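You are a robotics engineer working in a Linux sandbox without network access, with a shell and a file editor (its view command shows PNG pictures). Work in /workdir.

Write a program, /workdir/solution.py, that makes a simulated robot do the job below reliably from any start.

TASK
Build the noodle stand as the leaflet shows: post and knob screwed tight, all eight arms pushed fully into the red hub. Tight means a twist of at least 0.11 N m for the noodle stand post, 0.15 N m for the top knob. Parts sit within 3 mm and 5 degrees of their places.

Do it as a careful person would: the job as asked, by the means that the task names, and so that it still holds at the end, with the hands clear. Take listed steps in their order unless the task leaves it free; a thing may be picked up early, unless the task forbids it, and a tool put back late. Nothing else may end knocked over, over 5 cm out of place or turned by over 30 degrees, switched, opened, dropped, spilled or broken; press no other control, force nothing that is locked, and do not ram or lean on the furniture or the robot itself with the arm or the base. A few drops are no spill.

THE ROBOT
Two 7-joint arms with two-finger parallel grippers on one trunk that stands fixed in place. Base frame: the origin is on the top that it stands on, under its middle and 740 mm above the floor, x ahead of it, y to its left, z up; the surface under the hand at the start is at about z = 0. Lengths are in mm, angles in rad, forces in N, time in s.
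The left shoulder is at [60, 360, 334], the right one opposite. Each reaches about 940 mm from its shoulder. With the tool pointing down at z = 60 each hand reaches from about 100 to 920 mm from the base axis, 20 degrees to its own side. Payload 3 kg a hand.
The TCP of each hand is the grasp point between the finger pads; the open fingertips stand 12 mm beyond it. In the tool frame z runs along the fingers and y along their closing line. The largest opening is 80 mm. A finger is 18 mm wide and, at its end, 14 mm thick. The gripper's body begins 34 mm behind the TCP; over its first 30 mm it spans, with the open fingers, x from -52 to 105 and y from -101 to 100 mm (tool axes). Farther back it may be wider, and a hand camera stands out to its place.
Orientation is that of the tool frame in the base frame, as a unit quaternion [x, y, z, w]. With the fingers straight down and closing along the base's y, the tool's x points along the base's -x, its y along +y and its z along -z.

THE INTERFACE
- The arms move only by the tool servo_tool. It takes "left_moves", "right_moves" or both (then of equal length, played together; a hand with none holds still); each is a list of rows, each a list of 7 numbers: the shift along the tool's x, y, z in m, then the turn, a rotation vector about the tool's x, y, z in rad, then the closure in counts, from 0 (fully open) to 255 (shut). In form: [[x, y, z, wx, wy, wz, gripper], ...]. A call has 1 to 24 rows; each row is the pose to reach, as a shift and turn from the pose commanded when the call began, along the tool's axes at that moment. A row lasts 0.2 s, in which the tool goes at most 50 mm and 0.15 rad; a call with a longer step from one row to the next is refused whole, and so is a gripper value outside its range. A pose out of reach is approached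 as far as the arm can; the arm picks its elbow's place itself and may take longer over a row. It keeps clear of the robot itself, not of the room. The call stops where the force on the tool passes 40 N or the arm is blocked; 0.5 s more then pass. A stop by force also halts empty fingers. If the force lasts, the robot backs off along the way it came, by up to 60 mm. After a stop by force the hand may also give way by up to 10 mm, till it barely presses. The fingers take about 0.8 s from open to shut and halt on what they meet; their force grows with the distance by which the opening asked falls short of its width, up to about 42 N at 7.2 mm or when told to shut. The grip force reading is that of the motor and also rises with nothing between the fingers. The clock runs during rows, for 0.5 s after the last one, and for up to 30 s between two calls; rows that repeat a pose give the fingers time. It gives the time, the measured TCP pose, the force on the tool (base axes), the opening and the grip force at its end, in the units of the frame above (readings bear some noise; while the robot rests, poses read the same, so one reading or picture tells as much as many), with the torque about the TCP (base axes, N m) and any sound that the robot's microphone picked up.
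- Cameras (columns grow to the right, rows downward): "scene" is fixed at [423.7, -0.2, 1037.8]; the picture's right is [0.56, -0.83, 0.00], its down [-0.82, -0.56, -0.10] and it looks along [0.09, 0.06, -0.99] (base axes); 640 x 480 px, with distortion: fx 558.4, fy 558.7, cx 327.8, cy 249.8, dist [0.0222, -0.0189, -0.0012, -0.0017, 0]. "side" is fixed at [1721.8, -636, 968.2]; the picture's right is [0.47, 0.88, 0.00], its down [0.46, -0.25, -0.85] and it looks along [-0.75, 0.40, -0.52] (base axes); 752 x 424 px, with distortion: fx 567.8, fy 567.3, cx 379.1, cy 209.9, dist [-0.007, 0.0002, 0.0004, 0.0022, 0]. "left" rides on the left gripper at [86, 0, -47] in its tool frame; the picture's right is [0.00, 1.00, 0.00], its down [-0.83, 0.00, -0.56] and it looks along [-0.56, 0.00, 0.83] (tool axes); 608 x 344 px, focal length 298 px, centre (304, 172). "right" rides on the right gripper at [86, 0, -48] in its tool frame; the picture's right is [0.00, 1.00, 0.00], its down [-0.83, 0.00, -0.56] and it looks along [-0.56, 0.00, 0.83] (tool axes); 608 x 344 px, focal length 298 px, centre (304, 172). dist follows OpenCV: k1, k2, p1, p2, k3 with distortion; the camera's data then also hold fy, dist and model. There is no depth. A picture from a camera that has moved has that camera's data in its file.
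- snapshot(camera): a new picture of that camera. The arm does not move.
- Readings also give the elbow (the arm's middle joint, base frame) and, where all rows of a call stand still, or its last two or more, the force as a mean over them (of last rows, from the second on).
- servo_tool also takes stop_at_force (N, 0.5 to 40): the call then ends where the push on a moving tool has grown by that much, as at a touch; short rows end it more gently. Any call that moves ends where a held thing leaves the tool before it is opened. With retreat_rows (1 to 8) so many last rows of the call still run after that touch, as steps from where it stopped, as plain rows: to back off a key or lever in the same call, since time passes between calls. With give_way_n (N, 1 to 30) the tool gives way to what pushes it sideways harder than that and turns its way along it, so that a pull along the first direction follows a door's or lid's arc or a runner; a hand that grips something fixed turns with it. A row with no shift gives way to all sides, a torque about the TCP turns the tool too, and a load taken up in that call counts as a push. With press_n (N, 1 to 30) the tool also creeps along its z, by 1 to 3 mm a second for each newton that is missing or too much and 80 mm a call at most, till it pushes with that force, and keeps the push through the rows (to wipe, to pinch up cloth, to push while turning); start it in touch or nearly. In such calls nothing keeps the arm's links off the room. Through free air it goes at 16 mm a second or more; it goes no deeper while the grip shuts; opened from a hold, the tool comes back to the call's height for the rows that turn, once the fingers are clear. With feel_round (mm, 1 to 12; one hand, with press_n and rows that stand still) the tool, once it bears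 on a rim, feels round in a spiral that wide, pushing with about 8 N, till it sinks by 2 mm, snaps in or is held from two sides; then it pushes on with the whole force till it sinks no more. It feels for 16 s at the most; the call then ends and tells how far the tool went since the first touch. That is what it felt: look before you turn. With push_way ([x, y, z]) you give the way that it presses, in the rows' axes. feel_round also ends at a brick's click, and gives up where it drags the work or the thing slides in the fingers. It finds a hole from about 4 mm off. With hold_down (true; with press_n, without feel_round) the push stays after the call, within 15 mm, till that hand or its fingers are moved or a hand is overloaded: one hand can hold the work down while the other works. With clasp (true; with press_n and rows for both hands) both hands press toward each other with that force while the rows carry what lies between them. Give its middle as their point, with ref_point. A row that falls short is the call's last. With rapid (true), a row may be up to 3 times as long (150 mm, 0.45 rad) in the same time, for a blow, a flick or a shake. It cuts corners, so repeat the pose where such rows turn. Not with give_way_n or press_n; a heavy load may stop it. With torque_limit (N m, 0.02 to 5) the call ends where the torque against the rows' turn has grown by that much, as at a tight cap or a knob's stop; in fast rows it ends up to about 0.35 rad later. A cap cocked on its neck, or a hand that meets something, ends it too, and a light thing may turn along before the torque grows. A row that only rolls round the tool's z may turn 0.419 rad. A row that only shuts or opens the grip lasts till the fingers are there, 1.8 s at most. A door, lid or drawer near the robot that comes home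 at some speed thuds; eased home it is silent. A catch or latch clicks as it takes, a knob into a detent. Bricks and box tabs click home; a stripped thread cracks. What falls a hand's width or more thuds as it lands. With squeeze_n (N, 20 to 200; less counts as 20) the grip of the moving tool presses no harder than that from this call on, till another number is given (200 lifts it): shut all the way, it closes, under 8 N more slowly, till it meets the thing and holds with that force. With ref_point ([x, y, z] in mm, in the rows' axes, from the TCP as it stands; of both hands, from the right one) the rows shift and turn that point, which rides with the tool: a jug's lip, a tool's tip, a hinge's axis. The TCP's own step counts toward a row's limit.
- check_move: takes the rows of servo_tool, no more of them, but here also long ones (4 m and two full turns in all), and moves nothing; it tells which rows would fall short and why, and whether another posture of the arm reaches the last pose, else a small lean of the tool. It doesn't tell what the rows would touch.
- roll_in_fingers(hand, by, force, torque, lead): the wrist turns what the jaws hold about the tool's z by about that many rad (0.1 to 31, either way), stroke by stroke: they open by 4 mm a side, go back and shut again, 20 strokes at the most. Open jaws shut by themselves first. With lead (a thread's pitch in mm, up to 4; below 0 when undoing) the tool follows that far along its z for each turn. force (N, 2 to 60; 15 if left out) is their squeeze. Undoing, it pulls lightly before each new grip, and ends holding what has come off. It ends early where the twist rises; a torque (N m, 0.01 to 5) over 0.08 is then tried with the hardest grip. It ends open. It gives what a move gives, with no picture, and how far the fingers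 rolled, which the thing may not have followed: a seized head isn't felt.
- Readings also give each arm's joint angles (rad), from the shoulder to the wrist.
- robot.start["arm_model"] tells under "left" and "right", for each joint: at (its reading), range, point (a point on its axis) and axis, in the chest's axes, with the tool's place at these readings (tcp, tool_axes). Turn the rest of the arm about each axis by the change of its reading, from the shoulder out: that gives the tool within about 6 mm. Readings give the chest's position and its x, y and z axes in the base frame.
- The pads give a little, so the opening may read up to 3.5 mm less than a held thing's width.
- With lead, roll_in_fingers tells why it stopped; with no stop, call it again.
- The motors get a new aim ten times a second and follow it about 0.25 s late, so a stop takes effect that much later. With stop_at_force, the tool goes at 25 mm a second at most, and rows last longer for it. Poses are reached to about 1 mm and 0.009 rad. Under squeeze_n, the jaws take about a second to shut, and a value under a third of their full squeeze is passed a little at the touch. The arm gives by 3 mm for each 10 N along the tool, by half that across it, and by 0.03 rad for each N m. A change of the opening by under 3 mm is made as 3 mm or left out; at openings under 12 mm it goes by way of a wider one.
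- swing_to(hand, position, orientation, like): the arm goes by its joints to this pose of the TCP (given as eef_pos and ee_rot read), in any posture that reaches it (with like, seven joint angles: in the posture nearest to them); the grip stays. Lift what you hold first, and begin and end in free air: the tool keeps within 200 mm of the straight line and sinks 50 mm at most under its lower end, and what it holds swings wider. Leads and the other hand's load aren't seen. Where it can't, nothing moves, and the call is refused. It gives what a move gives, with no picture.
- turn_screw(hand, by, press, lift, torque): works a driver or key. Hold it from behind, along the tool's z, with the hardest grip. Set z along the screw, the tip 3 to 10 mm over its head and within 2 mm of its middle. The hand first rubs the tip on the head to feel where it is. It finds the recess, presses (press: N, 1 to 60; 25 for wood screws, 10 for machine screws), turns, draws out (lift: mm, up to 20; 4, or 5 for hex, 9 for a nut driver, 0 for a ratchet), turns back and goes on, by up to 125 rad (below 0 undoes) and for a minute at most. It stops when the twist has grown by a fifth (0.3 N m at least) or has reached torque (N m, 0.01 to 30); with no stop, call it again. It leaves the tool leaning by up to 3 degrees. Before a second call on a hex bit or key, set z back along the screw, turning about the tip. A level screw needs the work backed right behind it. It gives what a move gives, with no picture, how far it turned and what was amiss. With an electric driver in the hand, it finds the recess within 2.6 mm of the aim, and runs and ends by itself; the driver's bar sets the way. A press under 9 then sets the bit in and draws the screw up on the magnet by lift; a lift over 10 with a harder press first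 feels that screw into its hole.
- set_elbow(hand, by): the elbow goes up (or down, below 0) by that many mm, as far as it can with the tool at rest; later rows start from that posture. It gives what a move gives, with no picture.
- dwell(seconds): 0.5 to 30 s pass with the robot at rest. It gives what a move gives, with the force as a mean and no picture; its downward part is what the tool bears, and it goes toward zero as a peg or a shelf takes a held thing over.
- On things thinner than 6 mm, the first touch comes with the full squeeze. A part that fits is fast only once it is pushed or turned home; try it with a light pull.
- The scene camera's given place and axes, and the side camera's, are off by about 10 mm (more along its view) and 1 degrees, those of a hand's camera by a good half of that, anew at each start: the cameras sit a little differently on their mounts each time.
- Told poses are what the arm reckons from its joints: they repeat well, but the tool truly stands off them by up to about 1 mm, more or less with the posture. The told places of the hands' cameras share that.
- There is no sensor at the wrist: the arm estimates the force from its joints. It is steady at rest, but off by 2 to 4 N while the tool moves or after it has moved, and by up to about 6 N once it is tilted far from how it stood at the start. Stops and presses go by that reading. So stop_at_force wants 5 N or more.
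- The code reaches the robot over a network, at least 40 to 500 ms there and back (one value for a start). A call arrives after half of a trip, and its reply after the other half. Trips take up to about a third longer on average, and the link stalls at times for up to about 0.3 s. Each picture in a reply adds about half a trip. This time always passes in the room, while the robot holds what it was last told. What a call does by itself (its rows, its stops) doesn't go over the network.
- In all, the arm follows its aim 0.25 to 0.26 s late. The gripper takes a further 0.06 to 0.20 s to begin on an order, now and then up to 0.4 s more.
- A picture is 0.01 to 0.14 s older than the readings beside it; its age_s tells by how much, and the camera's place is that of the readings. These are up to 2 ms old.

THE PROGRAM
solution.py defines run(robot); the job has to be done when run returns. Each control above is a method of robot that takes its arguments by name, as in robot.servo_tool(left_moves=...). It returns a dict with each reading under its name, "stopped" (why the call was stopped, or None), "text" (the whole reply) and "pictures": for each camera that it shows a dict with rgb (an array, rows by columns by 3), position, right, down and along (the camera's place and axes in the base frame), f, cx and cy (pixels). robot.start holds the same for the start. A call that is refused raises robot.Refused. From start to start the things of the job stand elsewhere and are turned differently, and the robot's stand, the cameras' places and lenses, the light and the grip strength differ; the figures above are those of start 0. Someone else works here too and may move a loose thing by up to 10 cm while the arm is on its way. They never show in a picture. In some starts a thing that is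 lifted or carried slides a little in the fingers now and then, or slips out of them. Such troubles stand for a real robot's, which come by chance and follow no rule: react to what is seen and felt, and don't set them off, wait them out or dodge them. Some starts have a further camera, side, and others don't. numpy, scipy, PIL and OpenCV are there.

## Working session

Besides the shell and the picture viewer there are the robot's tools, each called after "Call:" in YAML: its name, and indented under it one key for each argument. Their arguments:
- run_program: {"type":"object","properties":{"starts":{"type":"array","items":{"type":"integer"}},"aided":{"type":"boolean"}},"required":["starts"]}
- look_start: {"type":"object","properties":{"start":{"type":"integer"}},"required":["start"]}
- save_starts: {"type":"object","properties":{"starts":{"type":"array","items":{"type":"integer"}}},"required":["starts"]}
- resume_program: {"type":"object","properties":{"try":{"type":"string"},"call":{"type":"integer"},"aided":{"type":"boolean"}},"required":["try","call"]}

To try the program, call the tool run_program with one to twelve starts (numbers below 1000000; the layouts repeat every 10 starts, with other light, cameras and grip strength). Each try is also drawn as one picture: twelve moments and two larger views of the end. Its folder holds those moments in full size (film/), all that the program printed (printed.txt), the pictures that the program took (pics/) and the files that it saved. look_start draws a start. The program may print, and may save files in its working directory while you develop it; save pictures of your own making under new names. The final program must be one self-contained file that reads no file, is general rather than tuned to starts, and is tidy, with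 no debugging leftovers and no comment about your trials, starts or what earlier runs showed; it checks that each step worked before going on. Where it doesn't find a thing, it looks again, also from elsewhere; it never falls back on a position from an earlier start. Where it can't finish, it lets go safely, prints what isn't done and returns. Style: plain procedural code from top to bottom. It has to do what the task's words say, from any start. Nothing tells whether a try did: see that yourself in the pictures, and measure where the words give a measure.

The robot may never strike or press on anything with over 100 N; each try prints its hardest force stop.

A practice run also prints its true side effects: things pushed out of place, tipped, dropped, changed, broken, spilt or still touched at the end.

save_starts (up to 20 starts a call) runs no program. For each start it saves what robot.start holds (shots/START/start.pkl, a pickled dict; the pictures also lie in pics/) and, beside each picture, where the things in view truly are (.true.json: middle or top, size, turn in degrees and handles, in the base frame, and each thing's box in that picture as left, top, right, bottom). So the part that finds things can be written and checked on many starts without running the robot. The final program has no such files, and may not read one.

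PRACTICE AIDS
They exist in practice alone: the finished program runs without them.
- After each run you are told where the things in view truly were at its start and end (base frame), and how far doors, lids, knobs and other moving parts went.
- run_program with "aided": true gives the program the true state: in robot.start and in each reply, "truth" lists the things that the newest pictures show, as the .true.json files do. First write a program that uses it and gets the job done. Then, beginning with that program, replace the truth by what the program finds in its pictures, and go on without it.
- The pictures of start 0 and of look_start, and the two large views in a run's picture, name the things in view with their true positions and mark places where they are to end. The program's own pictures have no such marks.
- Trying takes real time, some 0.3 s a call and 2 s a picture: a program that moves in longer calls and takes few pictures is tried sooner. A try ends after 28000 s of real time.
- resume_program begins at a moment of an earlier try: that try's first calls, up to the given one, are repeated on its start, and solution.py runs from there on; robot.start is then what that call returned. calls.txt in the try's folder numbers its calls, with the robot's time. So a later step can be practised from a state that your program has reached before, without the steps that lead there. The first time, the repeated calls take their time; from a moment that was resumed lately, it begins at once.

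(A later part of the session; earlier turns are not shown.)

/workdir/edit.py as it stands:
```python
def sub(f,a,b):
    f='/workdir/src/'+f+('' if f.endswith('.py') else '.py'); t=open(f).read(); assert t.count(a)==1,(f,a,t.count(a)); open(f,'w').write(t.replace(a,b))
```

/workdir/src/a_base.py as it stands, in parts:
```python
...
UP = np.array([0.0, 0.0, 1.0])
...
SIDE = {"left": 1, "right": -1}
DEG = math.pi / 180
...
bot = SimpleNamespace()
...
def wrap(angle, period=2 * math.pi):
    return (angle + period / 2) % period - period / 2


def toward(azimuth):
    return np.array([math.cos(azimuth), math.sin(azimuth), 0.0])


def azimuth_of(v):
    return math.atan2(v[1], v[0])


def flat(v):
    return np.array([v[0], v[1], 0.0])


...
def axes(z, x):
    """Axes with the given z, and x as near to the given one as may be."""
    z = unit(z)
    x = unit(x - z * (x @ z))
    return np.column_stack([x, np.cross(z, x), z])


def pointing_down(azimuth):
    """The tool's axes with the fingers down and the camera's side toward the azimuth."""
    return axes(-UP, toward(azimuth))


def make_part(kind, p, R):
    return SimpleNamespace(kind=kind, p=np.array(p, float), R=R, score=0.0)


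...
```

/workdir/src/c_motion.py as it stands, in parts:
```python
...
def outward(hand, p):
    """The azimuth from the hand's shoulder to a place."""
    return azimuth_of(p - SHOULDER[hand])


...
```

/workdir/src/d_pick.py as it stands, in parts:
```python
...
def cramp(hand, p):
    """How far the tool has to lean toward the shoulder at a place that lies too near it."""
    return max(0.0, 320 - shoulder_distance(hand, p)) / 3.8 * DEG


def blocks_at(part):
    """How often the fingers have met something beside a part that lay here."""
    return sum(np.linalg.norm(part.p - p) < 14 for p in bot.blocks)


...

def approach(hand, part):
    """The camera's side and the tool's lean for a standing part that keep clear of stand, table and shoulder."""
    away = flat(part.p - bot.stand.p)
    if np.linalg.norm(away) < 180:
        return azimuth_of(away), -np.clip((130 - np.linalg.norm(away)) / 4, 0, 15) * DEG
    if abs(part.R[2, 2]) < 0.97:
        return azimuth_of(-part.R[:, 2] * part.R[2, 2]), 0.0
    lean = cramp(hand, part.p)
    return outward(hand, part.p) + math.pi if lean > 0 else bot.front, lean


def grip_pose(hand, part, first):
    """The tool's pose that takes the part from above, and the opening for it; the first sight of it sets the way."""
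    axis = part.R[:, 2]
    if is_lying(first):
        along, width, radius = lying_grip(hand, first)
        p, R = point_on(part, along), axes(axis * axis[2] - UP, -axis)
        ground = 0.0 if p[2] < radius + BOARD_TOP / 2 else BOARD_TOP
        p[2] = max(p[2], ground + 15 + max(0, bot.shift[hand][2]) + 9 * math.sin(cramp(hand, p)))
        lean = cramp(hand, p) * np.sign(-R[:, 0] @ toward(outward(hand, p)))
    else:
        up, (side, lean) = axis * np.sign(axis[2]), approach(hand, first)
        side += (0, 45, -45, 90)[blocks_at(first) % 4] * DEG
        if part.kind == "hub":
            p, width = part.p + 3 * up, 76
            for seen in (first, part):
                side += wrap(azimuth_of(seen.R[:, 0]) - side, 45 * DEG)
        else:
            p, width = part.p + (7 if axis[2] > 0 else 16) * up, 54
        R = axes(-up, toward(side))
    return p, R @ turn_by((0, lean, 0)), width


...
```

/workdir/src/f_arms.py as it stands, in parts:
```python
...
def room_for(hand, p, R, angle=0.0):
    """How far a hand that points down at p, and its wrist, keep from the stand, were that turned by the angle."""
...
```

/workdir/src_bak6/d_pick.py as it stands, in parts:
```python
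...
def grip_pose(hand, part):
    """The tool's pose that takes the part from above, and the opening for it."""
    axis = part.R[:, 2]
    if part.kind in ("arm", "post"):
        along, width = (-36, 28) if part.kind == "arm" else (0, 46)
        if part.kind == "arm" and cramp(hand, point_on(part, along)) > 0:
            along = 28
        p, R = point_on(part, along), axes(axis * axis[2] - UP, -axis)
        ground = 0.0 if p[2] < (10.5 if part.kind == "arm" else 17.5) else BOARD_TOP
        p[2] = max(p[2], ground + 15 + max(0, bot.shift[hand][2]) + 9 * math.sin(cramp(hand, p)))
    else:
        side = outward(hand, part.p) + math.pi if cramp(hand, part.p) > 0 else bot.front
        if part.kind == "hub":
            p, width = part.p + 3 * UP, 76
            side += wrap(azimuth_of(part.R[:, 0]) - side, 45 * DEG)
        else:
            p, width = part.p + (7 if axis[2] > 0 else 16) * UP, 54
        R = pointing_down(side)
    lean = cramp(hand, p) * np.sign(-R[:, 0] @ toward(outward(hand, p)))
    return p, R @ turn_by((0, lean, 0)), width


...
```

```bash
cd /workdir && python3 - <<'E'
from edit import sub
t=open('src/d_pick.py').read()
a=t.index('def approach('); b=t.index('def grip_pose(')
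t=t[:a]+'''def approach(hand, part):
    """The camera's side and the tool's lean for a standing part that keep clear of shoulder, table and stand."""
    lean = cramp(hand, part.p)
    usual = outward(hand, part.p) + math.pi if lean > 0 else bot.front
    if abs(part.R[2, 2]) < 0.97:
        usual, lean = azimuth_of(-part.R[:, 2] * part.R[2, 2]), 0.0
    if part.kind == "hub":
        usual += wrap(azimuth_of(part.R[:, 0]) - usual, 45 * DEG)
    sides = usual + SIDE[hand] * np.array([0, 45, -45, 90, 135, 180]) * DEG
    rooms = np.array([room_for(hand, part.p, pointing_down(side)) for side in sides])
    sides = sides[rooms > rooms.max() - 5]
    lean -= np.clip((130 - np.linalg.norm(flat(part.p - bot.stand.p))) / 4, 0, 15) * DEG
    return sides[blocks_at(part) % len(sides)], lean


'''+t[b:]
open('src/d_pick.py','w').write(t)
sub('d_pick','''        side += (0, 45, -45, 90)[blocks_at(first) % 4] * DEG
''','')
sub('d_pick','''            for seen in (first, part):
                side += wrap(azimuth_of(seen.R[:, 0]) - side, 45 * DEG)
''','''            side += wrap(azimuth_of(part.R[:, 0]) - side, 45 * DEG)
''')
E
sed -n '/^def is_lying/,/^GRIP_WIDTHS/p' src/d_pick.py
cat > t33.py <<'E'
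from off import *
bot.blocks=[]; bot.arms={}
for name,stand,front,hub,knob in (('L0',(434,-7),46,(242,79),(166,183)),('L1',(466,20),46,(204,63),(117,148)),('L2',(572,-129),0,(404,126),(418,270)),('L3',(475,-120),1,(427,85),(409,176)),('L4',(488,-119),2,(397,48),(321,201)),('L5',(508,-111),0,(346,123),(389,232)),('L6',(501,-105),-2,(437,129),(449,223)),('L7',(523,-104),-2,(390,76),(430,238)),('L8',(572,-128),-1,(430,-10),(674,152)),('L9',(582,-100),0,(437,113),(455,219)),('drop',(468,19),46,(348,40),(380,60)),('drop',(510,-112),0,(480,-50),(477,-21))):
    bot.stand=make_part('stand',(*stand,0),np.eye(3)); bot.front=front*DEG; out=[]
    for kind,p in (('hub',hub),('knob',knob)):
        bot.placed={'post'} if kind=='hub' else {'post','hub'}
        for yaw in ((-22,0,22) if kind=='hub' else (0,)):
            part=make_part(kind,(*p,22),axes(UP,toward((front+yaw)*DEG)))
            s,l=approach('left',part); P,R,_=grip_pose('left',part,part)
            out.append(f"{kind[0]} {wrap(s-bot.front)/DEG:4.0f} {l/DEG:3.0f} r{room_for('left',P,R):3.0f}")
    print(name,' | '.join(out))
E
python3 t33.py
```

```text
def is_lying(part):
    return abs(part.R[2, 2]) < 0.7


def cramp(hand, p):
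    """How far the tool has to lean toward the shoulder at a place that lies too near it."""
    return max(0.0, 320 - shoulder_distance(hand, p)) / 3.8 * DEG


def blocks_at(part):
    """How often the fingers have met something beside a part that lay here."""
    return sum(np.linalg.norm(part.p - p) < 14 for p in bot.blocks)


def lying_grip(hand, part):
    """Where along a lying part to grip, the opening for it and its radius; a block leads to another grip."""
    blocks = blocks_at(part)
    if part.kind == "arm":
        spots = [-36, -68, 28, 72, 0] if cramp(hand, point_on(part, -36)) == 0 else [28, 0, 72, -36]
        if np.linalg.norm(flat(part.p - bot.stand.p)) < 200:
            spots.sort(key=lambda along: -np.linalg.norm(point_on(part, along) - bot.stand.p))
        return spots[blocks % len(spots)], 19 if blocks else 28, 6
    if part.kind == "post":
        return (0, -30, 15)[blocks % 3], 34 if blocks else 46, POST_RADIUS
    return (-16, 36 if blocks else 48, 15) if part.kind == "knob" else (0, 76, HUB_FACE)


def approach(hand, part):
    """The camera's side and the tool's lean for a standing part that keep clear of shoulder, table and stand."""
    lean = cramp(hand, part.p)
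    usual = outward(hand, part.p) + math.pi if lean > 0 else bot.front
    if abs(part.R[2, 2]) < 0.97:
        usual, lean = azimuth_of(-part.R[:, 2] * part.R[2, 2]), 0.0
    if part.kind == "hub":
        usual += wrap(azimuth_of(part.R[:, 0]) - usual, 45 * DEG)
    sides = usual + SIDE[hand] * np.array([0, 45, -45, 90, 135, 180]) * DEG
    rooms = np.array([room_for(hand, part.p, pointing_down(side)) for side in sides])
    sides = sides[rooms > rooms.max() - 5]
    lean -= np.clip((130 - np.linalg.norm(flat(part.p - bot.stand.p))) / 4, 0, 15) * DEG
    return sides[blocks_at(part) % len(sides)], lean


def grip_pose(hand, part, first):
    """The tool's pose that takes the part from above, and the opening for it; the first sight of it sets the way."""
    axis = part.R[:, 2]
    if is_lying(first):
        along, width, radius = lying_grip(hand, first)
        p, R = point_on(part, along), axes(axis * axis[2] - UP, -axis)
        ground = 0.0 if p[2] < radius + BOARD_TOP / 2 else BOARD_TOP
        p[2] = max(p[2], ground + 15 + max(0, bot.shift[hand][2]) + 9 * math.sin(cramp(hand, p)))
        lean = cramp(hand, p) * np.sign(-R[:, 0] @ toward(outward(hand, p)))
    else:
        up, (side, lean) = axis * np.sign(axis[2]), approach(hand, first)
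        if part.kind == "hub":
            p, width = part.p + 3 * up, 76
            side += wrap(azimuth_of(part.R[:, 0]) - side, 45 * DEG)
        else:
            p, width = part.p + (7 if axis[2] > 0 else 16) * up, 54
        R = axes(-up, toward(side))
    return p, R @ turn_by((0, lean, 0)), width


def refit(part, views):
    """Fits a part anew; one that fits far better when it may tilt leans on something."""
    leaning = fit(part, views, (8, 8, 8), (0.1, 0.1, 0.1))
    level = fit(part, views, (8, 8, 8), LEVEL if part.kind == "hub" else FIXED)
    return leaning if is_lying(part) or leaning.score > level.score + 0.15 else level


def take(hand, part, views):
    """Comes down on a part, checking its place on the way, grips it and lifts it off."""
    first = part
    for height in (120, 45):
        p, R, width = grip_pose(hand, part, first)
        set_opening(hand, width)
        if height > 100:
            go_over(hand, p + height * UP, R)
        move(hand, p + height * UP, R)
        views = views[-2:] + [look(hand)]
        part = refit(part, views)
        dbg("take", height, part)
        if part.score < 0.42:
            raise Setback(f"the {part.kind} is no longer where it was")
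    p, R, width = grip_pose(hand, part, first)
    move(hand, p + 24 * UP, R)
    if travel(hand, p, R, step=3, stop_at_force=7) and pose(hand)[0][2] > p[2] + 5:
        bot.blocks.append(part.p)
        if pose(hand)[0][2] - FINGERTIPS > part.p[2]:
            raise Setback(f"something lies in the way beside the {part.kind}")
    else:
        move(hand, pose(hand)[0] + UP if bot.reading["stopped"] else p, R)
    close_on(hand, part)
    rise(hand, 70)
    see_held(hand)


GRIP_WIDTHS = {"foot": (3, 14), "post": (22, 28), "hub": (54, 60), "knob": (18, 34), "arm": (7.5, 13.5)}
L0 h  -22   0 r 15 | h    0   0 r 15 | h   22   0 r 15 | k   75  30 r 15
L1 h  -22   0 r 15 | h    0   0 r 15 | h   22   0 r 15 | k   59  26 r 15
L2 h  -22   0 r 15 | h    0   0 r 15 | h   22   0 r 15 | k    0   0 r 15
L3 h  -22   0 r 15 | h    0   0 r 15 | h   22   0 r 15 | k    0   0 r 15
L4 h  -22   0 r 15 | h    0   0 r 15 | h   22   0 r 15 | k  147   4 r 15
L5 h  -22   0 r 15 | h    0   0 r 15 | h   22   0 r 15 | k    0   0 r 15
L6 h  -22   0 r 15 | h    0   0 r 15 | h   22   0 r 15 | k    0   0 r 15
L7 h  -22   0 r 15 | h    0   0 r 15 | h   22   0 r 15 | k    0   0 r 15
L8 h  -22   0 r 15 | h    0   0 r 15 | h   22   0 r 15 | k    0   0 r 15
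L9 h  -22   0 r 15 | h    0   0 r 15 | h   22   0 r 15 | k    0   0 r 15
drop h  113  -2 r 15 | h   90  -2 r 15 | h  112  -2 r 15 | k   90  -8 r  3
drop h  113 -15 r -3 | h   90 -15 r-11 | h  112 -15 r -3 | k   90  -8 r  2
```

```bash
cd /workdir && ls && cat build.py && wc -l src/* && python3 build.py final && wc -l solution.py && awk 'length>120' solution.py | head
```

```text
__pycache__
build.py
c1.py
c10.py
c9.py
ctx.sh
edit.py
exp
final_v1.py
final_v2.py
forces.py
ik.py
lg.sh
lib0.py
lib1.py
m1.py
m2.py
m3.py
m4.py
mont.py
off.py
pics
res.sh
runs
shots
sm.sh
solution.py
src
src_bak1
src_bak2
src_bak3
src_bak4
src_bak5
src_bak6
src_bak7
start0
t1.py
t10.py
t11.py
t12.py
t13.py
t14.py
t15.py
t16.py
t17.py
t18.py
t19.py
t2.py
t20.py
t21.py
t22.py
t23.py
t24.py
t25.py
t26.py
t27.py
t28.py
t29.py
t3.py
t30.py
t31.py
t32.py
t33.py
t4.py
t5.py
t6.py
t7.py
t8.py
t9.py
tab.py
tw.sh
v
vis0.py
x4.npy
"""build.py dev EXPFILE | final"""
import sys,glob,re
parts=sorted(glob.glob('/workdir/src/[a-z]_*.py'))
text='\n'.join(open(f).read().rstrip('\n')+'\n' for f in parts)
if sys.argv[1]=='dev':
    text+=open('/workdir/src/dev.py').read()+'\n\n'+open(sys.argv[2]).read()
else:
    text=''.join(l for l in text.splitlines(True) if not re.match(r'\s*(dbg|truth|checkpoint|inserted)\(',l))
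open('/workdir/solution.py','w').write(text)
compile(text,'solution.py','exec'); print(len(text.splitlines()),'lines')
  113 src/a_base.py
  245 src/b_vision.py
  256 src/c_motion.py
  388 src/d_pick.py
  129 src/dev.py
  245 src/e_post.py
  263 src/f_arms.py
   89 src/g_main.py
 1728 total
1573 lines
1573 solution.py
```

```bash
cd /workdir && sed -n 1,620p solution.py
```

```text
"""Builds the noodle stand in the leaflet's order: post, hub, knob, a cross of four arms, the other four.

Lengths are in mm and angles in rad. A pose is a place p and a matrix R whose columns are its axes.
A part is a pose with a kind; its z axis points to the stud (post), the head (knob) or the tenon (arm).
"""
import math
from types import SimpleNamespace

import cv2
import numpy as np
from scipy.ndimage import gaussian_filter1d, map_coordinates
from scipy.spatial.transform import Rotation

UP = np.array([0.0, 0.0, 1.0])
HANDS = ("left", "right")
OTHER = {"left": "right", "right": "left"}
SIDE = {"left": 1, "right": -1}
DEG = math.pi / 180

# Measures of the parts.
BOARD_TOP, BOSS_TOP, FOOT_STUD_TOP = 9.0, 26.0, 40.0
POST_HALF, POST_RADIUS, POST_STUD = 80.0, 13.0, 40.0
HUB_HALF, HUB_FACE = 13.0, 29.0
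KNOB_HALF = 19.0
ARM_HALF, TENON = 84.0, 18.0
POST_TOP = BOSS_TOP + 2 * POST_HALF
HUB_MIDDLE = POST_TOP + HUB_HALF
KNOB_MIDDLE = HUB_MIDDLE + HUB_HALF + KNOB_HALF
KNOB_HEAD = KNOB_MIDDLE + 6
SEAT = HUB_FACE - TENON
TIGHT = {"post": 0.11, "knob": 0.15}

# Measures of the hand.
CAMERA_IN_TOOL = np.array([86.0, 0.0, -47.0])
CAMERA_LEAN = 34.2 * DEG
PALM, FINGERTIPS = 34.0, 12.0
CLEAR_Z = 320.0
SHOULDER = {hand: np.array([60.0, 360.0 * SIDE[hand], 334.0]) for hand in HANDS}
MEETING = np.array([450.0, 0.0, 390.0])
STILL = (0, 0, 0, 0, 0, 0)

# The robot, its last readings and what has been found out about it and about the table.
bot = SimpleNamespace()


class Setback(Exception):
    """A step did not work out and may be tried again."""


# ---------------------------------------------------------------- geometry

def unit(v):
    return np.asarray(v, float) / np.linalg.norm(v)


def wrap(angle, period=2 * math.pi):
    return (angle + period / 2) % period - period / 2


def toward(azimuth):
    return np.array([math.cos(azimuth), math.sin(azimuth), 0.0])


def azimuth_of(v):
    return math.atan2(v[1], v[0])


def flat(v):
    return np.array([v[0], v[1], 0.0])


def turn_by(rotvec):
    return Rotation.from_rotvec(rotvec).as_matrix()


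def turn_of(R):
    return Rotation.from_matrix(R).as_rotvec()


def turn_between(a, b):
    """The shortest rotation vector that takes the unit vector a to b."""
    axis = np.cross(a, b)
    sine = np.linalg.norm(axis)
    return axis * math.atan2(sine, a @ b) / max(sine, 1e-9)


def axes(z, x):
    """Axes with the given z, and x as near to the given one as may be."""
    z = unit(z)
    x = unit(x - z * (x @ z))
    return np.column_stack([x, np.cross(z, x), z])


def pointing_down(azimuth):
    """The tool's axes with the fingers down and the camera's side toward the azimuth."""
    return axes(-UP, toward(azimuth))


def make_part(kind, p, R):
    return SimpleNamespace(kind=kind, p=np.array(p, float), R=R, score=0.0)


def point_on(part, height):
    return part.p + part.R[:, 2] * height


def in_frame(part, p, R):
    return make_part(part.kind, R.T @ (part.p - p), R.T @ part.R)


def from_frame(part, p, R):
    return make_part(part.kind, p + R @ part.p, R @ part.R)


# ---------------------------------------------------------------- seeing

def rings(*profile, count=48, start=0.0):
    """Corner points of a convex body of revolution, from (height, radius) pairs."""
    angle = start + np.arange(count) * 2 * math.pi / count
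    return np.vstack([np.column_stack([r * np.cos(angle), r * np.sin(angle), np.full(count, float(h))])
                      for h, r in profile])


HUB_CORNER = HUB_FACE / math.cos(math.pi / 8)
SHAPES = {
    "foot": [rings((3, 83), (4.5, 85), (13.6, 85), (18, 80), (21, 60), count=96)],
    "post": [rings((-80, 11.5), (-78.5, 13), (78.7, 13), (80, 11.7))],
    "hub": [rings((-13, HUB_CORNER), (13, HUB_CORNER), count=8, start=math.pi / 8)],
    "knob": [rings((-19, 11), (-3, 11)), rings((-3, 11), (1, 16), (12.6, 16), (18.7, 8))],
    "arm": [rings((-84, 3.5), (-80, 6), (66, 6), count=24), rings((66, 4), (82.5, 4), (84, 2.7), count=24)],
}
# The stand is known by foot and post, later by its crown: the hub's outline and that of its top face.
SHAPES["stand"] = SHAPES["foot"] + [SHAPES["post"][0] + (BOSS_TOP + POST_HALF) * UP]
SHAPES["crown"] = SHAPES["hub"] + [SHAPES["hub"][0][8:]]
# Least and greatest length and width of a part's patch, laid on the table.
PATCH_SIZES = {"foot": (145, 215, 140, 195), "post": (135, 200, 19, 42), "hub": (46, 100, 26, 80),
               "knob": (24, 70, 22, 46), "arm": (130, 200, 6, 19)}


def make_view(picture):
    """A picture with its colours measured against the grey of the table, and its camera."""
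    rgb = picture["rgb"].astype(np.float32)
    some = cv2.blur(rgb, (5, 5))[::4, ::4].reshape(-1, 3) + 1e-3
    red, green, blue = some.T
    grey = (green > 90) & (green < 225) & (abs(red / green - 0.98) < 0.11) & (abs(blue / green - 0.94) < 0.13)
    if grey.sum() > 200:
        rgb *= 180 / np.median(some[grey], axis=0)
    red, green, blue = cv2.split(rgb)
    R = np.column_stack([picture["right"], picture["down"], picture["along"]])
    return SimpleNamespace(p=np.array(picture["position"], float), R=turn_by(turn_of(R)), f=picture["f"],
                           centre=np.array([picture["cx"], picture["cy"]]) - 0.5, rgb=rgb, hidden=[],
                           wood=green - blue + 0.15 * (red - green), red=red - 1.25 * green + 0.25 * blue)


def remounted(view, mount):
    """The view with its camera shifted (mount[:3]) and turned (mount[3:]) along its own axes."""
    return SimpleNamespace(**{**vars(view), "p": view.p + view.R @ mount[:3], "R": view.R @ turn_by(mount[3:])})


def project(view, points):
    local = (points - view.p) @ view.R
    return local[..., :2] / np.maximum(local[..., 2:], 5.0) * view.f + view.centre


def on_level(view, pixels, z):
    rays = np.column_stack([(pixels - view.centre) / view.f, np.ones(len(pixels))]) @ view.R.T
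    return view.p + rays * ((z - view.p[2]) / np.minimum(rays[:, 2:], -1e-3))


def sample(image, pixels):
    return map_coordinates(image, [pixels[..., 1], pixels[..., 0]], order=1, mode="nearest")


def hull_of(pixels):
    """The convex hull of pixels: its corners' numbers, its corners and its sides' outward normals."""
    index = cv2.convexHull(pixels.astype(np.float32), returnPoints=False)[:, 0]
    corners = pixels[index]
    sides = np.roll(corners, -1, axis=0) - corners
    normals = np.column_stack([sides[:, 1], -sides[:, 0]]) / (np.linalg.norm(sides, axis=1, keepdims=True) + 1e-9)
    return index, corners, normals


def outside(pixels, hull, margin):
    _, corners, normals = hull
    return (pixels @ normals.T - np.sum(corners * normals, axis=1)).max(axis=1) > margin


def hulls_of(part, view):
    return [hull_of(project(view, piece @ part.R.T + part.p)) for piece in SHAPES[part.kind]]


def covered(view, *parts):
    """The view without what lies before or behind the parts."""
    return SimpleNamespace(**{**vars(view), "hidden": view.hidden + [h for p in parts for h in hulls_of(p, view)]})


def outline(part, view):
    """Points on the part's outline that the view should show, their normals, and what share they are of it."""
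    hulls = hulls_of(part, view)
    points, normals, total = [], [], 0
    for piece, hull in zip(SHAPES[part.kind], hulls):
        index, corners, normal = hull
        lengths = np.linalg.norm(np.roll(corners, -1, axis=0) - corners, axis=1)
        ends = np.cumsum(lengths)
        along = np.arange(0.5, ends[-1], max(2.5, ends[-1] / 600))
        side = np.searchsorted(ends, along)
        share = (1 - (ends[side] - along) / lengths[side])[:, None]
        world = piece[index] @ part.R.T + part.p
        depth = np.maximum((world - view.p) @ view.R[:, 2], 5.0)[:, None]
        a, b = (1 - share) / depth[side], share / np.roll(depth, -1, axis=0)[side]
        point = (a * world[side] + b * np.roll(world, -1, axis=0)[side]) / (a + b)
        pixels = project(view, point)
        keep = np.ones(len(point), bool)
        for other in hulls:
            if other is not hull and part.kind != "crown":
                keep &= outside(pixels, other, 1.0)
        total += keep.sum()
        keep &= np.all((pixels > 3) & (pixels < np.array(view.wood.shape[::-1]) - 4), axis=1)
        for other in view.hidden:
            keep &= outside(pixels, other, 3.0)
        points.append(point[keep])
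        normals.append(normal[side][keep])
    points = np.vstack(points)
    return points, np.vstack(normals), len(points) / max(total, 1)


def find_edges(part, view, reach):
    """Seeks the part's edge across its outline, up to reach pixels away.

    Gives the outline's points, the pixels by which the edge lies farther out, how that changes
    when a point moves, how clear each edge is (0 to 1) and the share of the outline in view.
    """
    points, normals, shown = outline(part, view)
    steps = np.arange(-reach - 1.5, reach + 1.51, 0.25)
    lines = project(view, points)[:, None] + normals[:, None] * steps[None, :, None]
    colour = view.red if part.kind in ("hub", "crown") else view.wood
    fall = -4 * gaussian_filter1d(sample(colour, lines), 3, axis=1, order=1)
    peaks = (fall[:, 1:-1] >= fall[:, :-2]) & (fall[:, 1:-1] > fall[:, 2:])
    merit = np.where(peaks, fall[:, 1:-1] * np.exp(-(steps[1:-1] / reach) ** 2), -1.0)
    row, best = np.arange(len(points)), merit.argmax(axis=1) + 1
    before, top, after = fall[row, best - 1], fall[row, best], fall[row, best + 1]
    miss = steps[best] + 0.125 * np.clip((before - after) / np.minimum(before - 2 * top + after, -1e-6), -1, 1)
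    clear = np.clip((top - 1.5) / 3.5, 0, 1) * (merit[row, best - 1] > 0)
    local = (points - view.p) @ view.R
    inward = -np.sum(normals * local[:, :2], axis=1) / local[:, 2]
    slope = (np.column_stack([normals, inward]) * view.f / local[:, 2:]) @ view.R.T
    return points, miss, slope, clear, shown


def edge_weights(miss, clear, reach):
    return clear / (1 + (miss / max(0.4, reach / 3)) ** 2)


def match(part, view):
    """The share of the part's visible outline that lies on an edge, and the share that is visible."""
    _, miss, _, clear, shown = find_edges(part, view, 2.5)
    return (float(np.mean(clear * np.exp(-(miss / 1.2) ** 2))) if len(miss) > 8 else 0.0), shown


def fit(part, views, shift=(15, 15, 15), turn=(0.2, 0.2, 0.2), reaches=(9, 6, 4, 3, 2, 2)):
    """Moves the part till its outline lies on the edges in all views.

    shift and turn tell how far off the given pose may be, along and about the base's axes.
    """
    stiffness = np.diag(4 / (np.concatenate([shift, turn]) + 1e-5) ** 2)
    moved, fitted = np.zeros(6), make_part(part.kind, part.p, part.R)
    for reach in reaches:
        normal, pull = stiffness.copy(), -stiffness @ moved
        for view in views:
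            points, miss, slope, clear, _ = find_edges(fitted, view, reach)
            J = np.hstack([slope, np.cross(points - fitted.p, slope)])
            weighted = J.T * edge_weights(miss, clear, reach)
            normal += weighted @ J
            pull += weighted @ miss
        moved += np.linalg.solve(normal, pull)
        fitted = make_part(part.kind, part.p + moved[:3], turn_by(moved[3:]) @ part.R)
    fitted.score = min(match(fitted, view)[0] for view in views)
    return fitted


# How far a fit may turn a part: about the vertical only, or not at all.
LEVEL, FIXED = (0, 0, 0.3), (0, 0, 0)


def patches(view, kind):
    """Middles and long directions of the patches that have about the part's colour and size."""
    colour = cv2.GaussianBlur(view.red if kind == "hub" else view.wood, (0, 0), 0.7)
    shortest, longest, narrowest, widest = PATCH_SIZES[kind]
    found = []
    for level in (36, 48) if kind == "hub" else (29, 23, 36, 44):
        mask = colour > level
        if kind == "hub":
            mask &= view.wood < 0.45 * view.red
        for contour in cv2.findContours(mask.astype(np.uint8), cv2.RETR_LIST, cv2.CHAIN_APPROX_NONE)[0]:
            if len(contour) < 20:
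                continue
            rim = on_level(view, contour[:, 0].astype(float), 24.0)[:, :2].astype(np.float32)
            (x, y), (length, width), angle = cv2.minAreaRect(rim)
            if length < width:
                length, width, angle = width, length, angle + 90
            middle = np.array([x, y, 0.0])
            if (shortest < length < longest and narrowest < width < widest
                    and cv2.contourArea(rim) > 0.55 * length * width
                    and all(np.linalg.norm(middle - other) > 8 for other, _ in found)):
                found.append((middle, angle * DEG))
    return found


def brass_is_at_bottom(post, view):
    """Brass is far less blue than wood."""
    facing = axes(post.R[:, 2], view.p - post.p)
    band = np.array([(13 * math.cos(a), 13 * math.sin(a), h) for a in np.linspace(-0.9, 0.9, 9) for h in (69, 73, 77)])
    blueness = []
    for end in (-1, 1):
        pixels = project(view, (band * (1, 1, end)) @ facing.T + post.p)
        blueness.append(np.median(sample(view.rgb[..., 2], pixels) / (sample(view.rgb[..., 1], pixels) + 1)))
    return blueness[0] < blueness[1]


def best_pose(kind, middle, direction, views):
    """Tries the ways in which a part may rest on the patch of the first view and gives the one that fits best."""
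    def at(z):
        return on_level(views[0], project(views[0], middle + 24 * UP)[None], z)[0]

    def lying(azimuth, slope=0.0):
        return axes(toward(azimuth) + slope * UP, UP)

    if kind == "foot":
        guesses = [(make_part(kind, at(11) - 11 * UP, np.eye(3)), FIXED)]
    elif kind in ("arm", "post"):
        guesses = [(make_part(kind, at(24), lying(direction + a)), (0.05, 0.05, 0.1)) for a in (0, math.pi)]
    elif kind == "hub":
        guesses = [(make_part(kind, at(20), axes(UP, toward(a * DEG))), LEVEL) for a in (0, 15, 30)]
        guesses += [(make_part(kind, at(33), lying(direction + a * DEG)), LEVEL) for a in range(0, 180, 30)]
    else:
        guesses = [(make_part(kind, at(24), axes(z, toward(0))), FIXED) for z in (UP, -UP)]
        guesses += [(make_part(kind, at(22), lying(a * DEG, slope)), (0.1, 0.1, 0.3))
                    for a in range(0, 360, 45) for slope in (0.25, -1.5)]
    fits = []
    for guess, turn in guesses:
        first = fit(guess, views[:1], (15, 15, 3), turn, (12, 8, 5, 3))
        fits.append(fit(first, views, (20, 20, 20), turn, (12, 9, 6, 4, 3, 2, 2)))
    part = max(fits, key=lambda one: one.score)
    if kind == "post" and not brass_is_at_bottom(part, views[0]):
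        part.R = part.R * (1, -1, -1)
    return part


def detect(kind, views, least_score=0.55):
    """All parts of a kind that rest on the table or on low things and show in all views."""
    found = []
    for middle, direction in patches(views[0], kind):
        part = best_pose(kind, middle, direction, views)
        if part.score > least_score and -25 < part.p[2] < 70:
            found.append(part)
    found.sort(key=lambda part: -part.score)
    return [part for n, part in enumerate(found) if all(np.linalg.norm(part.p - q.p) > 9 for q in found[:n])]


# ---------------------------------------------------------------- moving

def note_pose(hand):
    R = Rotation.from_quat(bot.reading[hand + "_ee_rot"]).as_matrix()
    bot.told[hand] = np.array(bot.reading[hand + "_eef_pos"]), R


def pose(hand):
    p, R = bot.told[hand]
    return p + bot.shift[hand], R


def aim(hand):
    """The pose last commanded, from which the next rows count."""
    p, R = bot.aim[hand]
    return p + bot.shift[hand], R


def opening(hand):
    return bot.reading[hand + "_gripper_width"]


def play(hand, rows, **options):
    """Runs rows of shifts (mm) and turns along the tool's axes and tells why they stopped, if they did.

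    The commanded pose is not told. It is reckoned from the rows and drawn toward the readings, which scatter.
    """
    p, R = bot.aim[hand]
    p, R = p + R @ rows[-1][:3], R @ turn_by(rows[-1][3:])
    moves = [[float(v) for v in (*np.divide(row[:3], 1000), *row[3:])] + [bot.closure[hand]] for row in rows]
    bot.reading = bot.robot.servo_tool(**{hand + "_moves": moves}, **options)
    note_pose(hand)
    shift, turn = bot.told[hand][0] - p, turn_of(R.T @ bot.told[hand][1])
    lost = bot.reading["stopped"] or "press_n" in options or np.linalg.norm(shift) + 100 * np.linalg.norm(turn) > 4
    gain = 1.0 if lost else 0.3 if np.any(rows[-1]) else 0.0
    bot.aim[hand] = p + gain * shift, R @ turn_by(gain * turn)
    return bot.reading["stopped"]


def set_opening(hand, width):
    """Takes effect with the hand's next rows."""
    bot.closure[hand] = round(255 * (1 - min(width, 80) / 80))


def grip(hand, width):
    set_opening(hand, width)
    play(hand, [STILL])


def outward(hand, p):
    """The azimuth from the hand's shoulder to a place."""
    return azimuth_of(p - SHOULDER[hand])


def shoulder_distance(hand, p):
    return np.linalg.norm(flat(p - SHOULDER[hand]))


def wrist_middle(hand, p):
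    """The azimuth of the camera's side at which the wrist can roll equally far both ways."""
    return outward(hand, p) + 135 * DEG * SIDE[hand]


def lean_and_roll(hand, p, R):
    lean = turn_between(-UP, R[:, 2])
    middle = wrist_middle(hand, p)
    return lean, middle + wrap(azimuth_of((turn_by(-lean) @ R)[:, 0]) - middle)


def roll_left(hand, way):
    """How far the wrist can still roll clockwise (way 1) or back (way -1)."""
    low, high = bot.robot.start["arm_model"][hand]["range"][6]
    angle = bot.reading[hand + "_joint angles"][6]
    return (angle - low if way * SIDE[hand] > 0 else high - angle) - 0.2


def travel(hand, p, R, step=45, **options):
    """Moves in a line, rolling the way that the wrist can, and tells why it stopped, if it did."""
    for _ in range(5):
        p0, R0 = aim(hand)
        (lean0, roll0), (lean1, roll1) = lean_and_roll(hand, p0, R0), lean_and_roll(hand, p, R)
        turn = np.linalg.norm(lean1 - lean0) + abs(roll1 - roll0)
        count = max(1, math.ceil(np.linalg.norm(p - p0) / step), math.ceil(turn / 0.125))
        rows = []
        for share in np.arange(1, min(count, 24) + 1) / count:
            turned = turn_by(lean0 + (lean1 - lean0) * share) @ pointing_down(roll0 + (roll1 - roll0) * share)
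            rows.append((*(R0.T @ (p - p0) * share), *turn_of(R0.T @ turned)))
        stopped = play(hand, rows, **options)
        if stopped or count <= 24:
            break
    return stopped


def miss_of(hand, p, R):
    """How far the tool is from a pose, with a turn counted at 100 mm from the TCP."""
    p0, R0 = pose(hand)
    return np.linalg.norm(p - p0) + 100 * np.linalg.norm(turn_of(R0.T @ R))


def move(hand, p, R=None, within=8.0, step=45):
    R = aim(hand)[1] if R is None else R
    for _ in range(2):
        stopped = travel(hand, p, R, step)
        if stopped:
            raise Setback(f"the {hand} hand was stopped: {stopped}")
        if miss_of(hand, p, R) < within:
            return
        if "out of reach" in bot.reading["text"]:
            break
    raise Setback(f"the {hand} hand does not reach {np.round(p)}")


def can_reach(hand, p, R):
    p0, R0 = aim(hand)
    row = [float(v) for v in (*(R0.T @ (p - p0) / 1000), *turn_of(R0.T @ R))] + [bot.closure[hand]]
    return "fall short" not in bot.robot.check_move(**{hand + "_moves": [row]})["text"]


def swing(hand, p, R):
    """Goes by the joints, which takes out the twist that the arm gathers in straight moves."""
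    roll = lean_and_roll(hand, p, R)[1] - wrist_middle(hand, p)
    reach = (shoulder_distance(hand, p) - 420) / 380
    bend = 1.1 - 1.8 * max(0.0, R[:, 2] @ toward(outward(hand, p)))
    like = [-SIDE[hand] * outward(hand, p), reach - 0.25, 0, 2.35 - 1.3 * reach, 0, bend, SIDE[hand] * roll - 0.785]
    told = p - bot.shift[hand]
    try:
        bot.reading = bot.robot.swing_to(hand=hand, position=told.tolist(), like=like,
                                         orientation=Rotation.from_matrix(R).as_quat().tolist())
    except bot.robot.Refused:
        move(hand, p, R, within=25)
        return
    note_pose(hand)
    bot.aim[hand] = bot.told[hand]
    if miss_of(hand, p, R) > 25:
        raise Setback(f"the {hand} hand does not reach {np.round(p)}")


def rise(hand, z):
    p = aim(hand)[0]
    if p[2] < z - 3:
        too_far = max(0, shoulder_distance(hand, p) - 765)
        move(hand, flat(p) + z * UP - too_far * toward(outward(hand, p)), within=25)


def go_over(hand, p, R, z=CLEAR_Z):
    """Moves to a pose by way of a height at which nothing stands."""
    rise(hand, z)
    swing(hand, flat(p) + max(z, p[2]) * UP, R)
    if p[2] < z:
        move(hand, p, R)


def park(hand):
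    place = np.array([430.0, 560.0 * SIDE[hand], CLEAR_Z])
    if np.linalg.norm(pose(hand)[0] - place) > 20:
        go_over(hand, place, pointing_down(SIDE[hand] * 90 * DEG))


def tool_pose_for(held, p, R):
    """The tool's pose that puts a held part at the given pose."""
    turned = R @ held.R.T
    return p - turned @ held.p, turned


# ---------------------------------------------------------------- looking

def finger_hulls(hand, view):
    p, R = pose(hand)
    inner = opening(hand) / 2 + 0.5
    finger = np.array([(x, y, z) for x in (-1, 1) for y, z in ((0, 12), (14, 12), (0, -20), (24, -20))], float)
    finger = finger * (10, 1, 1) + (0, inner, 0)
    return [hull_of(project(view, (finger * (1, side, 1)) @ R.T + p)) for side in (-1, 1)]


def look(hand):
    view = make_view(bot.robot.snapshot(camera=hand)["pictures"][hand])
    bot.told[hand] = tool_pose_for(bot.camera[hand], view.p, view.R)
    view.p += bot.shift[hand]
    view = remounted(view, bot.mount[hand])
    view.hidden = finger_hulls(hand, view)
    return view


def look_from(hand, p, R):
    """A view from the pose, or from as near to it as the arm gets."""
    if miss_of(hand, p, R) > 8 and travel(hand, p, R):
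        raise Setback(f"the {hand} hand was stopped: {bot.reading['stopped']}")
    return look(hand)


def look_pose(point, azimuth, elevation, distance):
    """The tool's pose whose camera faces the point from that azimuth, elevation and distance."""
    def downward(angle):
        return -toward(azimuth) * math.cos(angle) - UP * math.sin(angle)

    R = axes(downward(elevation + CAMERA_LEAN), toward(azimuth))
    return point - downward(elevation) * distance - R @ CAMERA_IN_TOOL, R


def own_side(hand):
    """The azimuth from the foot to the hand's board."""
    return bot.front + SIDE[hand] * 90 * DEG


def mount_and_foot(views, foot):
    """Fits the camera's place on the hand, and the foot's on the table, to all views at once."""
    stiffness = np.diag(1 / np.array([10, 10, 10, 0.02, 0.02, 0.02, 30, 30, 2.0]) ** 2)
    moved = np.zeros(9)
    for reach in (30, 24, 18, 12, 9, 6, 4, 3, 2, 2, 2):
        normal, pull = stiffness.copy(), -stiffness @ moved
        for view in views:
            view = remounted(view, moved[:6])
            points, miss, slope, clear, _ = find_edges(make_part("foot", foot.p + moved[6:], foot.R), view, reach)
            J = np.hstack([-slope @ view.R, -np.cross(points - view.p, slope) @ view.R, slope])
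            weighted = J.T * edge_weights(miss, clear, reach)
            normal += weighted @ J
            pull += weighted @ miss
        moved += np.linalg.solve(normal, pull)
    foot = make_part("foot", foot.p + moved[6:], foot.R)
    foot.score = min(match(foot, remounted(view, moved[:6]))[0] for view in views)
    return moved[:6], foot


def calibrate(hand, foot):
    """Finds how the hand's camera truly sits, from views all round the foot; gives the foot's place."""
    bot.mount[hand], views = np.zeros(6), []
    for turn, elevation, distance, aside in ((0, 58, 270, 0), (70, 66, 260, 60), (0, 76, 230, -50),
                                             (-25, 34, 220, 50), (-80, 62, 240, -60), (-50, 56, 170, 0)):
        azimuth = own_side(hand) + SIDE[hand] * turn * DEG
        p, R = look_pose(foot.p + 10 * UP + aside * toward(azimuth + 90 * DEG), azimuth, elevation * DEG, distance)
        if not views:
            go_over(hand, p, R)
        views.append(look_from(hand, p, R))
        if len(views) == 1:
            foot = nearest(detect("foot", views, 0.4), foot.p, 200)
            foot = make_part("foot", on_level(views[0], project(views[0], foot.p[None]), 0)[0], foot.R)
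    bot.mount[hand], foot = mount_and_foot(views, foot)
    if foot.score < 0.6:
        raise Setback("the views of the foot do not agree")
    return foot


def nearest(parts, p, within):
    parts = [part for part in parts if np.linalg.norm(flat(part.p - p)) < within]
    if not parts:
        raise Setback(f"nothing like the part is seen near {np.round(p[:2])}")
    return min(parts, key=lambda part: np.linalg.norm(flat(part.p - p)))


def room_view():
    for hand in HANDS:
        park(hand)
    return make_view(bot.robot.snapshot(camera="scene")["pictures"]["scene"])


# ---------------------------------------------------------------- finding parts

def foot_in(view):
    feet = detect("foot", [view])
    if not feet:
        raise Setback("the foot is not seen")
```

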